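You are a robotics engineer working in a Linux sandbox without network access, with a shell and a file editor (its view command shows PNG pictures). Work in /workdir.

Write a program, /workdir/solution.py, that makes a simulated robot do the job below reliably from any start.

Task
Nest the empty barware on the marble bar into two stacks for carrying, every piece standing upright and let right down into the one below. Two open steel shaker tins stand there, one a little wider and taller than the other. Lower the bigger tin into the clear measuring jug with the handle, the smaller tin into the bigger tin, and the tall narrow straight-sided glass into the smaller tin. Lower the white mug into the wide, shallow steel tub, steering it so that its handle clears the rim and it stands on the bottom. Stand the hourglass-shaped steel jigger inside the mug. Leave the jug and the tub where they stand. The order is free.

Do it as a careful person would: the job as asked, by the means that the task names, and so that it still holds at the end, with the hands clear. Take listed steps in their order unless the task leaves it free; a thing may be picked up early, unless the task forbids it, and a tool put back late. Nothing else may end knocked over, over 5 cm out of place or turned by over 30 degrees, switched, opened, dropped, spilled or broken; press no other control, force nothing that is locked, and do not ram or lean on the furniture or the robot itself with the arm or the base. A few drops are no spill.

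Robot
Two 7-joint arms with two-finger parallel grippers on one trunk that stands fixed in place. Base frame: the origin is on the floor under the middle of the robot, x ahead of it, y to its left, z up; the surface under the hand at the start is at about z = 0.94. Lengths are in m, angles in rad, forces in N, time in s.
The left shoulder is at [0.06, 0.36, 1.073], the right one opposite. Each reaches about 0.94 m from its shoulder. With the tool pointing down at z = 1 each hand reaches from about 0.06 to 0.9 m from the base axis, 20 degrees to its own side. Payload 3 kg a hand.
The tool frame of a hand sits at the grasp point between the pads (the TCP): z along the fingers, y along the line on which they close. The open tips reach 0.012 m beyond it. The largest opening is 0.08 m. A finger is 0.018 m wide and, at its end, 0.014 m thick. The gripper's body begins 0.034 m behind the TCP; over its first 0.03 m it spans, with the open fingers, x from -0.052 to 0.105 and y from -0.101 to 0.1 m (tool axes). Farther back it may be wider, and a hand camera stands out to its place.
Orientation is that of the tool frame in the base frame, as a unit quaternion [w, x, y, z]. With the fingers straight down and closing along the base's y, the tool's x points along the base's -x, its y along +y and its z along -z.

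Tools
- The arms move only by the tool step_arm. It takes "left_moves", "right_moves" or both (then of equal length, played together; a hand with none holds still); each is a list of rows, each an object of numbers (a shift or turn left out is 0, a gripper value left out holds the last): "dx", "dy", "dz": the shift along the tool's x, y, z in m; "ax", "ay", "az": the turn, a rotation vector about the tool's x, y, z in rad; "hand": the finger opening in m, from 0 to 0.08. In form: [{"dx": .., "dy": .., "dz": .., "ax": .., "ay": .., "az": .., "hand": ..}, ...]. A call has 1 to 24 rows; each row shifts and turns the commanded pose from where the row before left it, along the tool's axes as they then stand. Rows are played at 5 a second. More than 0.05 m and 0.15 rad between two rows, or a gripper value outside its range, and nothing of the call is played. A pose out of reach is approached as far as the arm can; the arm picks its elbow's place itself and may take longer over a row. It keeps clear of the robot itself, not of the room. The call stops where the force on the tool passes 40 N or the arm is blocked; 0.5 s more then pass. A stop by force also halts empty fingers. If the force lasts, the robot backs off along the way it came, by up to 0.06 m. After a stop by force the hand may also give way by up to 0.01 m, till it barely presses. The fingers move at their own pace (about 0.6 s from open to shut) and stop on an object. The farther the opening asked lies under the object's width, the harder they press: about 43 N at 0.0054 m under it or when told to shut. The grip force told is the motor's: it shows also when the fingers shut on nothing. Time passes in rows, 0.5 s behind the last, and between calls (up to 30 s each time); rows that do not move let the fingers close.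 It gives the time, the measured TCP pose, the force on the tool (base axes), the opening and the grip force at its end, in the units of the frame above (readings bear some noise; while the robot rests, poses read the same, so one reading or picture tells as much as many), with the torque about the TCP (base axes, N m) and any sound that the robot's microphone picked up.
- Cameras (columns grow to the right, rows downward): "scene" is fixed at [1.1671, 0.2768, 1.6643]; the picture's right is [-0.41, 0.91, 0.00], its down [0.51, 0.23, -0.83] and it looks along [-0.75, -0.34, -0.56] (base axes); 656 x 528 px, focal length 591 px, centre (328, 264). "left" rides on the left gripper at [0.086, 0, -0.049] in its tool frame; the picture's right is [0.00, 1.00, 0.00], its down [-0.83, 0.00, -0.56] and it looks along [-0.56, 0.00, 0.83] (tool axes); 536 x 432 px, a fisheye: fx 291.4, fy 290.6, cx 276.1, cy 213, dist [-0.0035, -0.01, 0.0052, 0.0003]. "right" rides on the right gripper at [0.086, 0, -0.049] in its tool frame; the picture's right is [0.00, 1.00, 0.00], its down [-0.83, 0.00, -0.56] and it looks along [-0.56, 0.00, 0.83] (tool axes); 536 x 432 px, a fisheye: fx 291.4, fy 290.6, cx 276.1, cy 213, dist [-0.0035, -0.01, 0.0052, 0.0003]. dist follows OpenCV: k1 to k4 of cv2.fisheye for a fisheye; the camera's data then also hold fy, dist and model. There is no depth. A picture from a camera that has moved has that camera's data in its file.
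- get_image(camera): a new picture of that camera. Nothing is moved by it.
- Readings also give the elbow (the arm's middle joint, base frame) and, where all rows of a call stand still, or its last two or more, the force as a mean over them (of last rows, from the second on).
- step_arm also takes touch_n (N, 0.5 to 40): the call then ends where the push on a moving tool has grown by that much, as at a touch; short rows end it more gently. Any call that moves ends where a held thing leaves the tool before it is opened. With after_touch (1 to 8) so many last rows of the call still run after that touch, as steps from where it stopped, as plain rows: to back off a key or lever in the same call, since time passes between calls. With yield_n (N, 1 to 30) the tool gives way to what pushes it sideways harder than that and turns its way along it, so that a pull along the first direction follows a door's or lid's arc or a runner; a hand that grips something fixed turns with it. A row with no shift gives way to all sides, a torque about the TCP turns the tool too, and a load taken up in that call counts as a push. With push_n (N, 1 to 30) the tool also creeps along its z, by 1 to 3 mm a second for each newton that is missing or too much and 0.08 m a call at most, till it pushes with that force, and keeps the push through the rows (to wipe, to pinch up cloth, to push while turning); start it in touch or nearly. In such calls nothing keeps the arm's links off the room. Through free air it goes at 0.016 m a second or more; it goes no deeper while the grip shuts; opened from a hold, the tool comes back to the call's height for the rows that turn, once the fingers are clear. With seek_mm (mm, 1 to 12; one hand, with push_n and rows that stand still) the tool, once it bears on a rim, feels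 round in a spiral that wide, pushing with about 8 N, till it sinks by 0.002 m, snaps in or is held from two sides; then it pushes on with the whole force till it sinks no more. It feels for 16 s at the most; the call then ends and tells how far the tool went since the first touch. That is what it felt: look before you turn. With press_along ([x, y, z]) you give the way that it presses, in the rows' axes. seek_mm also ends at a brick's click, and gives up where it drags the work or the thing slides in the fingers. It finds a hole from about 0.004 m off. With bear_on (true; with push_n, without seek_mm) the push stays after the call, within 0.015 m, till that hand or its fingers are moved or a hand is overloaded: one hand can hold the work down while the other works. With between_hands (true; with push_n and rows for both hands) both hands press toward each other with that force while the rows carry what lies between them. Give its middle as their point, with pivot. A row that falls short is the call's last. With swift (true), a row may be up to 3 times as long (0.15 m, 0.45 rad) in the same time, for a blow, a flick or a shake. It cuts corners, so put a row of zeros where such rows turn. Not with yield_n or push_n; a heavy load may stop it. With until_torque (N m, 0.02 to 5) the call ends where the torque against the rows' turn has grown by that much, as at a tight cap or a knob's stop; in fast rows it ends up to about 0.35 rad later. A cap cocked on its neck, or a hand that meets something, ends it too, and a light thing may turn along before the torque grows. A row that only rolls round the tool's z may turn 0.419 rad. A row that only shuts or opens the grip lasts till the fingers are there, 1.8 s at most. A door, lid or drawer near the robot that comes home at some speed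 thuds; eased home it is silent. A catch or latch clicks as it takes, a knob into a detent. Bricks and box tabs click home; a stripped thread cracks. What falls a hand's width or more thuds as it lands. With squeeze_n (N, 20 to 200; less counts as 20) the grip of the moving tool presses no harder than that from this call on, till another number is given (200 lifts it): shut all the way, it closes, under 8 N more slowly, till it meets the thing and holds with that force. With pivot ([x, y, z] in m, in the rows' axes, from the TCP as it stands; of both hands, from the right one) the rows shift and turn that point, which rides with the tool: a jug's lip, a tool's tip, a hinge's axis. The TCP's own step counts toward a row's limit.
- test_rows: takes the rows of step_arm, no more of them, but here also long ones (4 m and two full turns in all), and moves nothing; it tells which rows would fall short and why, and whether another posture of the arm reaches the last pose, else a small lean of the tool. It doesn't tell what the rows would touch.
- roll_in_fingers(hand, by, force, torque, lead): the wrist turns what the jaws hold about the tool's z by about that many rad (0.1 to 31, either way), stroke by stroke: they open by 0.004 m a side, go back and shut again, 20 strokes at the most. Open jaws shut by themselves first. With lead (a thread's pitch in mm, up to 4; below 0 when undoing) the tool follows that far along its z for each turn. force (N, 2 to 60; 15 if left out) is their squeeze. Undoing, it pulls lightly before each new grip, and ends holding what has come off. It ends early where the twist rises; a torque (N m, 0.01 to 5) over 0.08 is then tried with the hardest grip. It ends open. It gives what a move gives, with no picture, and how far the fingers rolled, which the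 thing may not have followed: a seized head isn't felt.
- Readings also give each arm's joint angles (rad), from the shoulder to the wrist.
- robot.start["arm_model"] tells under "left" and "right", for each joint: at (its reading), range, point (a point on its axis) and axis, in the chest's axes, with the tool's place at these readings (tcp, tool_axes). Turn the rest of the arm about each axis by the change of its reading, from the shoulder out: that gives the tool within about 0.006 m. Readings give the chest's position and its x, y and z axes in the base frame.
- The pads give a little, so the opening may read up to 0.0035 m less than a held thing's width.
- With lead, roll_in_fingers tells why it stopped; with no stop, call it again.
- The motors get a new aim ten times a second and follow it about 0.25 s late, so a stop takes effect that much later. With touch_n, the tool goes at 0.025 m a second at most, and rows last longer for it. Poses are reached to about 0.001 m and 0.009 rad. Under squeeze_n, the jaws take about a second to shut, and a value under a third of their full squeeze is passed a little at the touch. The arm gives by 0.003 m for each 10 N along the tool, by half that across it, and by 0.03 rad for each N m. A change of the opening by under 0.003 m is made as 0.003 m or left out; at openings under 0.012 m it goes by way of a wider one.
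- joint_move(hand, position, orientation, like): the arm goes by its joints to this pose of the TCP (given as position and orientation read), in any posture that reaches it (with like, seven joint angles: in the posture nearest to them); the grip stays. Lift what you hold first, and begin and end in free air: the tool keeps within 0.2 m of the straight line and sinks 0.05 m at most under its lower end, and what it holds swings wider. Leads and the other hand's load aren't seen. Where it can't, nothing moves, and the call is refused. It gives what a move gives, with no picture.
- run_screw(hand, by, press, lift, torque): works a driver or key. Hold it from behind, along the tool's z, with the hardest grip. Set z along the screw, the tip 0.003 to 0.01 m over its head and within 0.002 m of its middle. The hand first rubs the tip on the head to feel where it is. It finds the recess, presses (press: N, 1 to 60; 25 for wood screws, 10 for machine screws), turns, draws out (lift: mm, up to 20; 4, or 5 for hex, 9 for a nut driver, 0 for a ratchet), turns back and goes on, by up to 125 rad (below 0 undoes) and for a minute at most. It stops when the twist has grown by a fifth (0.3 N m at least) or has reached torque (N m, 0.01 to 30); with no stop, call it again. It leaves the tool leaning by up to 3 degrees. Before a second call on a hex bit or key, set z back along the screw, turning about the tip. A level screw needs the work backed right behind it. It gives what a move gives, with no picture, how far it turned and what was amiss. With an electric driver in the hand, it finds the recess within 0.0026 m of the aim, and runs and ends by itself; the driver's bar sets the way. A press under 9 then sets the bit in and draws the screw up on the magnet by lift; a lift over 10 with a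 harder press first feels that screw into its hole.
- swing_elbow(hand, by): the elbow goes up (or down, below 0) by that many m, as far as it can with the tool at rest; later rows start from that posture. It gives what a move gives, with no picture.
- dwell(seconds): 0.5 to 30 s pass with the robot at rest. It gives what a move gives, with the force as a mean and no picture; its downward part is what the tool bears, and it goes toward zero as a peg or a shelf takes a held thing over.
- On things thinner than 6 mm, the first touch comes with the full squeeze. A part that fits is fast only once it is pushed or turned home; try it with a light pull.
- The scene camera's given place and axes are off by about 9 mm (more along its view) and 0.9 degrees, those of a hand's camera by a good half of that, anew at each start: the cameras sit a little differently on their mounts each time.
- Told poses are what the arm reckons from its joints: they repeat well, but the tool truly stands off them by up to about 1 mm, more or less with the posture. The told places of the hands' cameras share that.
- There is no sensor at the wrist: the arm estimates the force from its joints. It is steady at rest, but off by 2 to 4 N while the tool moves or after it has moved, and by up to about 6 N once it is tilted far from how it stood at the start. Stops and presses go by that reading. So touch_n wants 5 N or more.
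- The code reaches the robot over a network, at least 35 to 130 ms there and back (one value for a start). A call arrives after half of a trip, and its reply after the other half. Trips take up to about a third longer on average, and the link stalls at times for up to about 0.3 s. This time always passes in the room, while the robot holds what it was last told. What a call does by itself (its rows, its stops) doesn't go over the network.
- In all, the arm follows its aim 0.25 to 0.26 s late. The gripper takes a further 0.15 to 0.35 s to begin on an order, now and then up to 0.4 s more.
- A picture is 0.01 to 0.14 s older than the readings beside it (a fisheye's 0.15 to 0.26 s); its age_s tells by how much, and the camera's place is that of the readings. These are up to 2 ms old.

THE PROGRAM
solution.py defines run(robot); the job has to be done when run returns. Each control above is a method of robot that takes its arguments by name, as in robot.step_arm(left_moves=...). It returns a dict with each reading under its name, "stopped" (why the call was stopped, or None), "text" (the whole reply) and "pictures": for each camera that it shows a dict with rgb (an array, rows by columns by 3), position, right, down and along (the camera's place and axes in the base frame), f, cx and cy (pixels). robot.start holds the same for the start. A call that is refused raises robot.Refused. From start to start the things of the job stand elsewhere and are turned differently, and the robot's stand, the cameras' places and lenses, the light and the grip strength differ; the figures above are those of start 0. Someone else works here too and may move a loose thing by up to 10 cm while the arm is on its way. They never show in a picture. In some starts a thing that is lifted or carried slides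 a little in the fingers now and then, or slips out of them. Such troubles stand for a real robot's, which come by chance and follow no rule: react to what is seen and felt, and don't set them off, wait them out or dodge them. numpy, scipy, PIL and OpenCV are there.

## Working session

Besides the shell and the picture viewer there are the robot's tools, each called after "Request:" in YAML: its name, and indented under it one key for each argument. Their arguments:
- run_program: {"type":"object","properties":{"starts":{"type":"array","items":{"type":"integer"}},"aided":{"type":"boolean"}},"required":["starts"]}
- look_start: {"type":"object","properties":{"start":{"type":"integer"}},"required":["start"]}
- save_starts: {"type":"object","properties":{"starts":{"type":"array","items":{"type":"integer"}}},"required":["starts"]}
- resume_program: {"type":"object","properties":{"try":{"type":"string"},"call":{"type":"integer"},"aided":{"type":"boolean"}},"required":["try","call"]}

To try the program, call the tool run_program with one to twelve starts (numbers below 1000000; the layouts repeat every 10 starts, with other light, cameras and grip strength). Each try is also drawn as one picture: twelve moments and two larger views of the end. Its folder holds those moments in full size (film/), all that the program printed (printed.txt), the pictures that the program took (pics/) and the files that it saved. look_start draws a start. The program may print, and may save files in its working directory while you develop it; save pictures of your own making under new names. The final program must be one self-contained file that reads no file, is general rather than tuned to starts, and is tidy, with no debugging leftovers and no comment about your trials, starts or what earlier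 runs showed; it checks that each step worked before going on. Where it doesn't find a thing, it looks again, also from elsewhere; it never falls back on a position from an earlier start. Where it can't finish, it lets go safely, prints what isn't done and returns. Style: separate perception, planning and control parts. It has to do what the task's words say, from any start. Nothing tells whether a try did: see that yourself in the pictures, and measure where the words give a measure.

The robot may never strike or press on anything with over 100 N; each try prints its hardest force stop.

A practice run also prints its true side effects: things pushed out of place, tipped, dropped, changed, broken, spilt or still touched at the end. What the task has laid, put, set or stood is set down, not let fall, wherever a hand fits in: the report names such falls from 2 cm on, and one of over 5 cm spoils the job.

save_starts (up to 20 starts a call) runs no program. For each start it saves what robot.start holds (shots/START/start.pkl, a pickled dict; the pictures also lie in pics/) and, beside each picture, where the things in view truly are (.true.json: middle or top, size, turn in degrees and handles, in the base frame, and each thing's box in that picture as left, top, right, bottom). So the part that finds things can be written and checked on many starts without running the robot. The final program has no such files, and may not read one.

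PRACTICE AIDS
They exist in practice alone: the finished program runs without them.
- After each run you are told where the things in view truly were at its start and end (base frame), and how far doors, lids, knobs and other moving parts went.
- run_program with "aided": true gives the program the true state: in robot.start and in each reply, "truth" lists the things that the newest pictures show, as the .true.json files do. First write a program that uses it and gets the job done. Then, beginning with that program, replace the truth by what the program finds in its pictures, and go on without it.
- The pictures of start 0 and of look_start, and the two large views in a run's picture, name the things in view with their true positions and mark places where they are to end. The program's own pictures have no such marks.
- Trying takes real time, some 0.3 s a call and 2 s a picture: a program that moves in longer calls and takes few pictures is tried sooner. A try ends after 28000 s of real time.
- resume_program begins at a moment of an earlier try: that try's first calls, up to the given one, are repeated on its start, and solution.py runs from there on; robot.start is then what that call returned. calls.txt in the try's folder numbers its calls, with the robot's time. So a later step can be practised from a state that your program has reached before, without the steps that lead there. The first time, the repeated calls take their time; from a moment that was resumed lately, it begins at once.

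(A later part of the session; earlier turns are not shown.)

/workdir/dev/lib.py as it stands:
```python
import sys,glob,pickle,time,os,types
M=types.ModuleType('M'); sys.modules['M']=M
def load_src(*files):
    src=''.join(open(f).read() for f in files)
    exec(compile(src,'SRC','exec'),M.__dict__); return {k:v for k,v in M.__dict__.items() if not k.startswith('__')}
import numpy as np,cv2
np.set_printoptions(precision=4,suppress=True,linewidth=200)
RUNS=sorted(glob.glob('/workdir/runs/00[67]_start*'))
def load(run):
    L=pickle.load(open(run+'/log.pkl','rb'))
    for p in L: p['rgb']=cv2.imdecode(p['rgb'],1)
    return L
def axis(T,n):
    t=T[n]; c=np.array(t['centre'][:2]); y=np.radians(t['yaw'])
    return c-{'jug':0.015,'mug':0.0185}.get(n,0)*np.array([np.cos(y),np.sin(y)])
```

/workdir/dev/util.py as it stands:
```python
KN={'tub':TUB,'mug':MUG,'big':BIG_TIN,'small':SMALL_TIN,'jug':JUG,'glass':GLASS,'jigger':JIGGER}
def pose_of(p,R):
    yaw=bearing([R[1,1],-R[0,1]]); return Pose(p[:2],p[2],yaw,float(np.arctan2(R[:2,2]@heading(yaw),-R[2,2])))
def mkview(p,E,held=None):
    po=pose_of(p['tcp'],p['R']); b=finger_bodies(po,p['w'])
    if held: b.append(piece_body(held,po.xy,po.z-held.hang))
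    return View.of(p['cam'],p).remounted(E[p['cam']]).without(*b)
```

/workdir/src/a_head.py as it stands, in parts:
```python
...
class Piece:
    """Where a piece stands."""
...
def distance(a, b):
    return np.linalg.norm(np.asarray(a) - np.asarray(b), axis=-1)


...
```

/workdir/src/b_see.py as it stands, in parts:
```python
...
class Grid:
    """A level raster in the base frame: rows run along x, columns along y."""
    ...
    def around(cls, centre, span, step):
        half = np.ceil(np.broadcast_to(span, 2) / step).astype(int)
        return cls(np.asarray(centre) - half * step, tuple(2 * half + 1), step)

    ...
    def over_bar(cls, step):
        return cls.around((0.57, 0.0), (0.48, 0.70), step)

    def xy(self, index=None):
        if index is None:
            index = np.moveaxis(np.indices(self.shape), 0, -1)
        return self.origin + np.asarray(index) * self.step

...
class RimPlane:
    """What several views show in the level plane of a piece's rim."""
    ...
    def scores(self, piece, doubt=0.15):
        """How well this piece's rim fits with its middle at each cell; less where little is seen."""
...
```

View /workdir/start0/pics/000_scene.png

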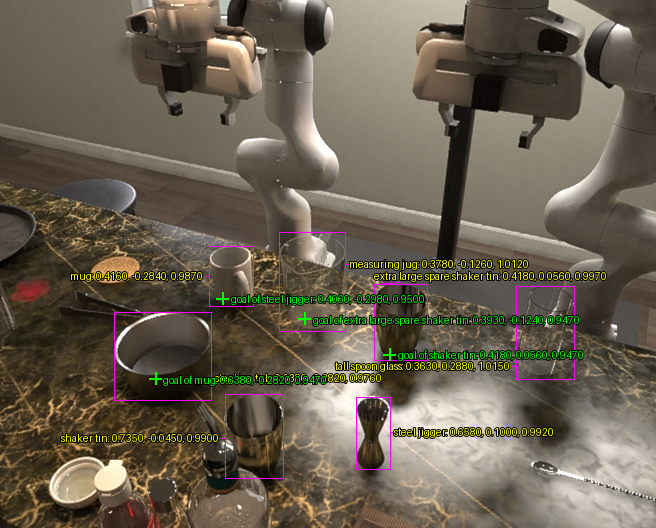

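```bash
cd /workdir && python3 - <<'E'
import pickle,json,glob,numpy as np
np.set_printoptions(precision=4,suppress=True,linewidth=200)
s=pickle.load(open('shots/0/start.pkl','rb'))
print(s.keys())
print(json.dumps(s['arm_model']['left'],default=lambda a:np.round(a,4).tolist()))
print(json.dumps(s['arm_model']['right'],default=lambda a:np.round(a,4).tolist()))
print(glob.glob('shots/0/*'),glob.glob('shots/0/pics/*'))
import sys; sys.path.insert(0,'dev'); import base
for i in range(10):
    f=glob.glob(f'shots/{i}/**/*scene*.true.json',recursive=True)[0]
    t=json.load(open(f)); t=t['things'] if isinstance(t,dict) else t
    print(i,' '.join(f"{base.NAMES[x['name']]}({x['centre'][0]:.2f},{x['centre'][1]:.2f}{','+str(round(x['yaw'])) if x['name'] in('mug','measuring jug') else ''})" for x in t if x['name'] in base.NAMES))
    if i in (0,3): print('    ',[(x['name'],np.round(x['centre'],2).tolist(),x.get('foot_top_z')) for x in t if x['name'] not in base.NAMES and 'centre' in x])
E
cat runs/006_start3/printed.txt | grep -v '^$' | head -60
```

```text
dict_keys(['stopped', 'text', 'time_s', 'left_position', 'left_orientation', 'left_ft_force', 'left_ft_torque', 'left_width', 'left_grip_force', 'left_joint angles', 'left_elbow', 'right_position', 'right_orientation', 'right_ft_force', 'right_ft_torque', 'right_width', 'right_grip_force', 'right_joint angles', 'right_elbow', 'chest position', 'chest axes', 'pictures', 'arm_model'])
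{"at": [0.27541, -0.22742, 0.14451, 1.49871, 0.03438, 1.86785, 0.42673], "range": [[-2.86234, 2.86234], [-1.72788, 1.72788], [-2.86234, 2.86234], [0.10472, 3.03687], [-2.86234, 2.86234], [-0.57596, 3.12414], [-3.64774, 2.07694]], "point": [[0.06, 0.36, 0.0], [0.06, 0.36, 0.0], [-0.0086, 0.3794, 0.3079], [0.0647, 0.3463, 0.3263], [0.3759, 0.2019, 0.5175], [0.3759, 0.2019, 0.5175], [0.4561, 0.1655, 0.4105]], "axis": [[0.0, 0.0, -1.0], [0.272, 0.9623, 0.0], [0.217, -0.0613, -0.9742], [0.4041, 0.9141, 0.0325], [-0.8707, 0.3953, -0.2927], [0.4135, 0.9105, -0.0004], [0.0001, 0.0004, 1.0]], "slides": [false, false, false, false, false, false, false], "tcp": [0.456, 0.1655, 0.3105], "tool_axes": [[-1.0, -0.0003, 0.0001], [-0.0003, 1.0, -0.0004], [-0.0001, -0.0004, -1.0]]}
{"at": [0.11484, -0.20717, 0.11048, 1.53188, 0.02321, 1.81706, 0.22916], "range": [[-2.86234, 2.86234], [-1.72788, 1.72788], [-2.86234, 2.86234], [0.10472, 3.03687], [-2.86234, 2.86234], [-0.57596, 3.12414], [-3.64774, 2.07694]], "point": [[0.06, -0.36, 0.0], [0.06, -0.36, 0.0], [-0.0046, -0.3675, 0.3092], [0.0741, -0.3492, 0.3261], [0.417, -0.2674, 0.4992], [0.417, -0.2674, 0.4992], [0.5026, -0.2475, 0.3921]], "axis": [[0.0, 0.0, 1.0], [-0.1146, 0.9934, 0.0], [-0.2044, -0.0236, 0.9786], [-0.2211, 0.975, -0.0227], [0.9449, 0.2199, 0.2425], [-0.2267, 0.974, -0.0003], [-0.0013, -0.0006, -1.0]], "slides": [false, false, false, false, false, false, false], "tcp": [0.5024, -0.2476, 0.2921], "tool_axes": [[-1.0, 0.0005, 0.0013], [0.0005, 1.0, -0.0006], [-0.0013, -0.0006, -1.0]]}
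['shots/0/start.pkl', 'shots/0/pics'] ['shots/0/pics/000_scene.png', 'shots/0/pics/000_left.json', 'shots/0/pics/000_left.png', 'shots/0/pics/000_scene.json', 'shots/0/pics/000_scene.true.json', 'shots/0/pics/000_right.true.json', 'shots/0/pics/000_right.png', 'shots/0/pics/000_left.true.json', 'shots/0/pics/000_right.json']
0 big(0.42,0.06) jug(0.38,-0.13,-173) small(0.73,-0.04) glass(0.36,0.29) mug(0.42,-0.28,54) tub(0.64,-0.28) jigger(0.66,0.10)
     []
1 big(0.23,0.04) jug(0.43,-0.07,-101) small(0.62,0.18) glass(0.41,0.42) mug(0.24,-0.38,35) tub(0.63,-0.16) jigger(0.51,0.14)
2 big(0.51,-0.01) jug(0.35,0.04,-89) small(0.64,0.29) glass(0.47,0.28) mug(0.40,-0.20,58) tub(0.62,-0.22) jigger(0.66,-0.08)
3 big(0.53,0.16) jug(0.51,-0.10,-20) small(0.72,0.26) glass(0.37,0.14) mug(0.33,-0.28,180) tub(0.72,-0.27) jigger(0.78,0.11)
     []
4 big(0.31,0.05) jug(0.41,-0.19,-96) small(0.69,-0.11) glass(0.27,0.21) mug(0.24,-0.29,19) tub(0.59,-0.28) jigger(0.58,-0.14)
5 big(0.34,0.17) jug(0.40,-0.13,-26) small(0.65,-0.02) glass(0.39,0.30) mug(0.42,-0.31,129) tub(0.68,-0.33) jigger(0.68,-0.13)
6 big(0.39,0.40) jug(0.31,0.10,135) small(0.58,0.24) glass(0.40,0.28) mug(0.28,-0.22,-82) tub(0.64,-0.15) jigger(0.60,0.04)
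7 big(0.38,0.38) jug(0.46,-0.00,146) small(0.65,0.07) glass(0.36,0.17) mug(0.40,-0.33,58) tub(0.78,-0.18) jigger(0.63,-0.06)
8 big(0.47,0.32) jug(0.38,-0.09,81) small(0.65,0.22) glass(0.34,0.34) mug(0.43,-0.37,124) tub(0.63,-0.13) jigger(0.79,0.10)
9 big(0.48,0.15) jug(0.42,-0.21,64) small(0.66,-0.18) glass(0.58,0.36) mug(0.42,-0.41,-130) tub(0.84,-0.42) jigger(0.79,0.02)
== big left 0.0 
go left [0.533 0.157 1.212] err [ 0.0007  0.     -0.0008] rot 0.0016 F [-1.7, -0.8, 1.4] T [0.25, -0.41, 0.05] w 0.0799 0.0 t 23.6
   TRUTH look big [0.533, 0.157, 0.997] 0 [0.94, 1.053] tcp [0.5335, 0.157, 1.2113]
go left [0.533 0.157 1.093] err [-0.0001  0.001   0.0003] rot 0.0045 F [-2.2, -2.0, 2.7] T [0.2, -0.3, 0.22] w 0.0799 0.0 t 25.9
   TRUTH hover big [0.533, 0.157, 0.997] 0 [0.94, 1.053] tcp [0.5331, 0.1581, 1.0932]
go left [0.533 0.157 1.078] err [-0.0001 -0.0005  0.0005] rot 0.0045 F [-1.3, -1.4, 2.4] T [0.07, 0.06, 0.01] w 0.03 0.0 t 28.8
go left [0.533 0.157 1.052] err [ 0.0003  0.0001 -0.0001] rot 0.0057 F [-0.3, -1.8, 2.1] T [0.17, 0.05, 0.09] w 0.03 0.1 t 30.6
grip left 0.08 F [-0.4, -1.6, 1.6] T [0.2, 0.02, 0.1] w 0.0559 0.0 t 36.7 None
go left [0.533 0.157 1.212] err [ 0.0001  0.0009 -0.0004] rot 0.0045 F [-1.6, -1.4, -1.7] T [0.14, -0.03, -0.18] w 0.0559 0.1 t 39.1
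   TRUTH lifted big [0.533, 0.157, 1.157] 1 [1.099, 1.214] tcp [0.5328, 0.1577, 1.2115]
go left [0.533  0.157  1.2115] err [ 0.0001  0.0003 -0.0002] rot 0.0079 F [-2.3, -0.5, -1.1] T [0.19, -0.05, -0.08] w 0.0559 0.0 t 40.9
go left [0.5241 0.1015 1.2115] err [0.0002 0.     0.0002] rot 0.0028 F [-2.1, -1.6, 0.7] T [0.21, -0.02, 0.14] w 0.0559 0.1 t 42.1
go left [0.5196 0.0737 1.222 ] err [ 0.0002 -0.0004 -0.0006] rot 0.0064 F [-2.3, 0.0, -0.8] T [-0.01, -0.16, -0.08] w 0.0559 0.1 t 43.0
go left [ 0.4929 -0.0929  1.222 ] err [-0.0005  0.0006  0.0001] rot 0.002 F [-0.8, -1.8, -2.1] T [0.2, 0.02, 0.12] w 0.0559 0.2 t 45.0
   TRUTH over jug [0.507, -0.098, 1.012] 0 [0.94, 1.085] tcp [0.4925, -0.0923, 1.222]
   held {'name': 'extra large spare shaker tin', 'centre': [0.493, -0.092, 1.167], 'size': [0.088, 0.088, 0.113], 'yaw': -107.0, 'tilt': 1, 'foot_top_z': [1.11, 1.224]}
go left [ 0.4929 -0.0929  1.052 ] err [-0.      0.0004  0.0038] rot 0.0031 F [-1.5, -2.2, 5.4] T [0.23, -0.02, 0.37] w 0.0559 0.0 t 53.5
   TRUTH seated big [0.493, -0.093, 1.001] 0 [0.944, 1.058] tcp [0.4929, -0.0927, 1.0558]
grip left 0.03 F [-1.3, -1.7, 1.7] T [0.06, -0.16, 0.37] w 0.03 0.1 t 56.3 None
go left [ 0.4929 -0.0929  1.202 ] err [-0.0004  0.0006  0.0002] rot 0.0045 F [-1.6, -1.0, 0.6] T [0.25, -0.34, -0.15] w 0.03 0.1 t 58.2
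   TRUTH after big [0.493, -0.093, 1.001] 0 [0.944, 1.057] tcp [0.4928, -0.0921, 1.2019]
== small left 0.0 
go left [0.719 0.262 1.211] err [ 0.0008 -0.0012  0.0017] rot 0.0075 F [-2.6, -1.5, -0.4] T [0.23, -0.29, -0.16] w 0.0799 0.0 t 62.0
   TRUTH look small [0.719, 0.262, 0.99] 0 [0.94, 1.041] tcp [0.7204, 0.2613, 1.2118]
go left [0.719 0.262 1.081] err [0.     0.0002 0.0003] rot 0.0081 F [0.3, -0.6, 0.4] T [0.07, -0.05, -0.1] w 0.0799 0.1 t 64.4
   TRUTH hover small [0.719, 0.262, 0.99] 0 [0.94, 1.041] tcp [0.7189, 0.2623, 1.0808]
go left [0.719 0.262 1.066] err [ 0.0001  0.     -0.0003] rot 0.0075 F [-2.1, -2.0, 2.0] T [0.27, -0.13, 0.12] w 0.0226 0.1 t 66.8
go left [0.719 0.262 1.041] err [ 0.0001 -0.0003  0.0003] rot 0.006 F [-1.6, -1.3, 1.6] T [0.06, -0.19, 0.17] w 0.0226 0.0 t 68.4
grip left 0.08 F [-1.6, -0.5, 1.7] T [0.16, -0.28, 0.25] w 0.0481 0.1 t 74.5 None
go left [0.719 0.262 1.211] err [ 0.0003 -0.0003  0.    ] rot 0.0091 F [-0.8, -0.8, 0.9] T [0.14, -0.04, -0.04] w 0.0481 0.1 t 76.9
   TRUTH lifted small [0.719, 0.263, 1.161] 1 [1.109, 1.212] tcp [0.7193, 0.2619, 1.2111]
go left [0.719  0.262  1.2111] err [ 0.0004 -0.0001  0.0007] rot 0.0056 F [-1.7, -1.5, -0.3] T [0.22, -0.21, 0.01] w 0.0481 0.0 t 78.7
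go left [0.7039 0.2383 1.211 ] err [-0.      0.0001 -0.0009] rot 0.0083 F [-1.1, -0.1, 0.7] T [0.2, 0.06, 0.15] w 0.0481 0.0 t 79.7
go left [ 0.493 -0.093  1.211] err [-0.0006  0.0001  0.0027] rot 0.0059 F [-1.3, -1.0, 0.2] T [0.13, -0.2, 0.09] w 0.0481 0.1 t 83.4
   TRUTH over big [0.493, -0.093, 1.001] 0 [0.944, 1.057] tcp [0.4924, -0.093, 1.2133]
   held {'name': 'shaker tin', 'centre': [0.493, -0.092, 1.163], 'size': [0.079, 0.079, 0.101], 'yaw': 45.0, 'tilt': 1, 'foot_top_z': [1.112, 1.214]}
STOP stopped in row 17 (left hand): the force on the tool changed by as much as was asked; the commanded pose now lies on the row's line, as far along as the tool got
go left [ 0.493 -0.093  1.045] err [ 0.0004 -0.0001  0.0064] rot 0.0083 F [-1.8, -1.4, 3.6] T [0.01, -0.33, 0.16] w 0.0481 0.1 t 92.0
   TRUTH seated small [0.494, -0.092, 1.001] 1 [0.949, 1.052] tcp [0.4934, -0.093, 1.0514]
grip left 0.022 F [-2.2, -1.1, 1.8] T [0.04, -0.33, 0.21] w 0.0222 0.1 t 94.9 None
go left [ 0.493 -0.093  1.191] err [0.     0.0003 0.0006] rot 0.0089 F [-0.3, -1.0, 0.4] T [0.17, 0.01, -0.05] w 0.0222 0.1 t 96.6
   TRUTH after small [0.494, -0.092, 0.999] 0 [0.948, 1.049] tcp [0.4931, -0.0928, 1.1912]
== glass left 0.0 
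go left [0.366 0.135 1.22 ] err [-0.0001 -0.0013 -0.0013] rot 0.0042 F [-0.5, -1.9, 0.4] T [0.12, -0.14, 0.06] w 0.0799 0.1 t 100.3
   TRUTH look glass [0.366, 0.135, 1.015] 0 [0.94, 1.09] tcp [0.3659, 0.1338, 1.2187]
go left [0.366 0.135 1.13 ] err [-0.0008  0.0012  0.0002] rot 0.0034 F [-0.4, -1.2, 1.6] T [0.16, -0.1, 0.0] w 0.0799 0.1 t 103.1
   TRUTH hover glass [0.366, 0.135, 1.015] 0 [0.94, 1.09] tcp [0.3653, 0.1361, 1.1302]
go left [0.366 0.135 1.115] err [ 0.0005 -0.0001 -0.0004] rot 0.0034 F [-0.6, -1.8, 2.1] T [0.27, -0.05, 0.36] w 0.0799 0.0 t 105.5
go left [0.366 0.135 1.07 ] err [ 0.0004 -0.0002  0.0001] rot 0.0066 F [-0.5, -1.2, 1.2] T [0.22, 0.04, 0.2] w 0.0799 0.1 t 107.9
grip left 0 F [-0.7, -1.4, 0.8] T [0.19, 0.03, 0.21] w 0.0673 43.2 t 109.6 None
go left [0.366 0.135 1.22 ] err [ 0.      0.0006 -0.0001] rot 0.0062 F [-0.4, -1.1, -3.7] T [0.12, -0.02, -0.06] w 0.0673 42.7 t 111.8
   TRUTH lifted glass [0.365, 0.135, 1.164] 1 [1.088, 1.24] tcp [0.3659, 0.1357, 1.2195]
go left [0.366  0.135  1.2195] err [-0.0001  0.0009 -0.0002] rot 0.0093 F [-2.6, -1.3, -3.2] T [0.0, -0.25, -0.06] w 0.0673 42.6 t 113.6
go left [0.3944 0.0846 1.2195] err [-0.0001 -0.001   0.    ] rot 0.006 F [-2.4, -1.1, -2.9] T [0.09, -0.11, 0.0] w 0.0673 43.0 t 114.8
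go left [0.4087 0.0593 1.24  ] err [ 0.      0.0005 -0.0001] rot 0.0063 F [-2.9, -1.3, -3.6] T [0.1, -0.12, -0.15] w 0.0673 43.1 t 115.7
go left [ 0.494 -0.092  1.24 ] err [-0.0009 -0.0007  0.0007] rot 0.0076 F [-0.4, -1.2, -3.2] T [0.12, 0.01, 0.11] w 0.0673 42.3 t 117.6
   TRUTH over small [0.494, -0.092, 0.999] 0 [0.948, 1.049] tcp [0.4935, -0.0925, 1.2403]
   held {'name': 'tall spoon glass', 'centre': [0.493, -0.093, 1.185], 'size': [0.068, 0.068, 0.15], 'yaw': 74.0, 'tilt': 1, 'foot_top_z': [1.109, 1.26]}
STOP stopped in row 15 (left hand): the force on the tool changed by as much as was asked; the commanded pose now lies on the row's line, as far along as the tool got
go left [ 0.494 -0.092  1.093] err [0.0006 0.0012 0.0052] rot 0.0045 F [-1.4, -1.2, -1.9] T [-0.06, -0.16, 0.11] w 0.0673 43.6 t 125.4
```

```bash
cd /workdir && python3 --version && cat dev/t_all.py && python3 - <<'E'
import pickle,json,glob,numpy as np
for i in range(20):
    f=glob.glob(f'shots/{i}/**/*scene*.true.json',recursive=True)[0]
    t=json.load(open(f)); t=t['things'] if isinstance(t,dict) else t
    s=pickle.load(open(f'shots/{i}/start.pkl','rb'))
    print(i,sorted({x['foot_top_z'][0] for x in t}),sorted(x['foot_top_z'][1] for x in t),s['chest position'],[x['centre'][:2] for x in t if x['name']=='steel jigger'])
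E
```

```text
Python 3.13.15
from lib import *
globals().update(load_src('../src/a_head.py','../src/b_see.py','util.py'))
HELD={'jug':'big','big':'small','small':'glass','tub':'mug','mug':'jigger'}
R={}; ims=[]
for run in RUNS:
    L=load(run); E=pickle.load(open(run+'/cal.pkl','rb')); S=[p for p in L if p['tag']=='survey']
    V=[mkview(p,E) for p in S]; T=S[-1]['truth']; P=[]; out=[]; t=time.time()
    for n,k in KN.items():
        p=find_on_bar(V,k,P); P.append(p); out.append('%s %.1f'%(n,1000*distance(p.xy,axis(T,n)))+(' (%d)'%((np.degrees(p.turn)-T[n]['yaw']+180)%360-180) if k.handle else ''))
    t1=time.time(); B=BareBar(V,P); ims.append(np.clip(B.clearance*2000+60*(B.clearance>0),0,255))
    print(run[-2:],*out,'t %.1f %.1f'%(t1-t,time.time()-t1))
    for p in L:
        if ':' not in p['tag']: continue
        mode,n=p['tag'].split(':')
        if mode not in ('look','hover','over','after'): continue
        held=KN[HELD[n]] if mode=='over' else None
        if mode=='over' and n=='small': n='big'; mode='overg'
        T=p['truth']; a=axis(T,n); k=KN[n]
        if distance(a,p['tcp'][:2])>0.15: continue
        pc=Piece(k,a,T[n]['foot_top_z'][0]>0.942,np.radians(T[n]['yaw']) if k.handle else None)
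        pl=RimPlane([mkview(p,E,held)],pc,Grid.around(p['tcp'][:2],0.12+k.extent,0.001)); s=pl.scores(pc); d=distance(pl.grid.xy(),a)
        sc,xy=pl.best(s,-1.0*(d>0.008)); e=(xy-a)@p['R'][:2,:2]
        R.setdefault((mode,n),[]).append((sc,s[(d>0.008)&((d<0.025)|(mode!='after'))].max(),*(e*1000)))
for k in sorted(R):
    v=np.array(R[k]); print('%-13s'%' '.join(k),' '.join('%2.0f/%2.0f'%(100*a,100*b) for a,b in v[:,:2]),'bias',v[:,2:].mean(0).round(1),'sd',v[:,2:].std(0).round(1),'max %.1f'%np.linalg.norm(v[:,2:],axis=1).max())
cv2.imwrite('../v/r.png',np.vstack([np.hstack(ims[i:i+3]) for i in (0,3,6)]).astype(np.uint8))
0 [0.94] [1.012, 1.035, 1.041, 1.044, 1.053, 1.085, 1.09] [0.0, 0.0, 1.073] [[0.658, 0.1]]
1 [0.94, 1.217] [0.962, 1.012, 1.035, 1.041, 1.044, 1.053, 1.085, 1.09, 1.296] [0.0002, -0.0002, 1.0729] [[0.513, 0.135]]
2 [0.94, 1.217] [1.012, 1.035, 1.041, 1.044, 1.053, 1.085, 1.09, 1.296] [0.0001, -0.0, 1.0731] [[0.656, -0.078]]
3 [0.94] [1.012, 1.035, 1.041, 1.044, 1.053, 1.085, 1.09] [0.0002, 0.0001, 1.0731] [[0.779, 0.106]]
4 [0.94, 1.094, 1.217] [0.946, 0.962, 1.012, 1.035, 1.041, 1.044, 1.053, 1.085, 1.09, 1.114, 1.296] [0.0001, 0.0002, 1.0729] [[0.577, -0.139]]
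5 [0.94] [1.012, 1.035, 1.041, 1.044, 1.053, 1.085, 1.09] [0.0003, 0.0, 1.073] [[0.677, -0.133]]Traceback (most recent call last):
  File "<stdin>", line 6, in <module>
KeyError: 'foot_top_z'
```

```bash
cd /workdir/dev && cat > t_order.py <<'E'
from lib import *
from scipy.ndimage import maximum_filter
globals().update(load_src('../src/a_head.py','../src/b_see.py','util.py'))
HELD={'jug':'big','big':'small','small':'glass','tub':'mug','mug':'jigger'}
R={}
for run in RUNS:
    L=load(run); E=pickle.load(open(run+'/cal.pkl','rb')); S=[p for p in L if p['tag']=='survey']
    V=[mkview(p,E) for p in S]; T=S[-1]['truth']; out=[]
    for n in ('jug','tub'):
        k=KN[n]; pc=Piece(k,np.zeros(2)); pl=RimPlane(V,pc,Grid.over_bar(0.0015)); s=pl.scores(pc,doubt=.5); d=distance(pl.grid.xy(),axis(T,n))
        out.append('%s %.2f/%.2f'%(n,s[d<.008].max(),s[d>.02].max()))
    for n,h in (('big','jug'),('small','big'),('glass','small'),('mug','tub'),('jigger','mug')):
        pc=Piece(KN[n],axis(T,h),True); pl=RimPlane(V,pc,Grid.around(pc.xy,0.12,0.001)); s=pl.scores(pc); d=distance(pl.grid.xy(),pc.xy)
        out.append('%s-in-empty %.2f'%(n,s[d<.03].max()))
    print(run[-2:],*out)
    for p in L:
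        if ':' not in p['tag']: continue
        mode,n=p['tag'].split(':')
        if mode not in ('hover','over'): continue
        held=KN[HELD[n]] if mode=='over' else None
        if mode=='over' and n=='small': n='big'; mode='overg'
        T=p['truth']; a=axis(T,n); k=KN[n]
        if distance(a,p['tcp'][:2])>0.15: continue
        pc=Piece(k,a,T[n]['foot_top_z'][0]>0.942,np.radians(T[n]['yaw']) if k.handle else None)
        pl=RimPlane([mkview(p,E,held)],pc,Grid.around(p['tcp'][:2],0.12+k.extent,0.001)); s=pl.scores(pc); d=distance(pl.grid.xy(),a)
        m=cv2.dilate(s,cv2.getStructuringElement(cv2.MORPH_ELLIPSE,(13,13)))[(d>0.035)&(d<0.1)]
        R.setdefault((mode,n),[]).append((s[d<.008].max(),(m>.28).mean(),(m>.33).mean(),(m>.38).mean()))
for k in sorted(R):
    v=np.array(R[k]); print(k,'true min %.2f'%v[:,0].min(),'false rate',v[:,1:].mean(0))
E
python3 t_order.py
```

```text
t1 jug 0.65/0.18 tub 0.65/0.16 big-in-empty 0.10 small-in-empty 0.26 glass-in-empty 0.06 mug-in-empty 0.12 jigger-in-empty 0.35
t3 jug 0.58/0.17 tub 0.65/0.18 big-in-empty 0.10 small-in-empty 0.30 glass-in-empty 0.07 mug-in-empty 0.10 jigger-in-empty 0.38
t9 jug 0.53/0.19 tub 0.64/0.18 big-in-empty 0.10 small-in-empty 0.30 glass-in-empty 0.07 mug-in-empty 0.17 jigger-in-empty 0.23
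20 jug 0.50/0.14 tub 0.66/0.17 big-in-empty 0.09 small-in-empty 0.24 glass-in-empty 0.10 mug-in-empty 0.11 jigger-in-empty 0.24
22 jug 0.48/0.26 tub 0.69/0.19 big-in-empty 0.10 small-in-empty 0.26 glass-in-empty 0.05 mug-in-empty 0.10 jigger-in-empty 0.26
24 jug 0.65/0.17 tub 0.67/0.19 big-in-empty 0.10 small-in-empty 0.25 glass-in-empty 0.10 mug-in-empty 0.12 jigger-in-empty 0.28
25 jug 0.55/0.14 tub 0.69/0.18 big-in-empty 0.11 small-in-empty 0.30 glass-in-empty 0.06 mug-in-empty 0.08 jigger-in-empty 0.19
26 jug 0.48/0.17 tub 0.64/0.16 big-in-empty 0.11 small-in-empty 0.37 glass-in-empty 0.06 mug-in-empty 0.13 jigger-in-empty 0.19
27 jug 0.57/0.15 tub 0.60/0.19 big-in-empty 0.11 small-in-empty 0.35 glass-in-empty 0.07 mug-in-empty 0.08 jigger-in-empty 0.25
28 jug 0.50/0.16 tub 0.67/0.19 big-in-empty 0.13 small-in-empty 0.30 glass-in-empty 0.04 mug-in-empty 0.12 jigger-in-empty 0.25
('hover', 'big') true min 0.48 false rate [0.0006 0.     0.    ]
('hover', 'glass') true min 0.58 false rate [0. 0. 0.]
('hover', 'jigger') true min 0.37 false rate [0.0034 0.0013 0.0008]
('hover', 'mug') true min 0.43 false rate [0.0012 0.     0.    ]
('hover', 'small') true min 0.64 false rate [0. 0. 0.]
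('over', 'big') true min 0.49 false rate [0.002  0.0005 0.    ]
('over', 'jug') true min 0.48 false rate [0. 0. 0.]
('over', 'mug') true min 0.68 false rate [0.0083 0.0024 0.0004]
('over', 'tub') true min 0.49 false rate [0.0031 0.0021 0.0017]
('overg', 'big') true min 0.57 false rate [0.0012 0.     0.    ]
```

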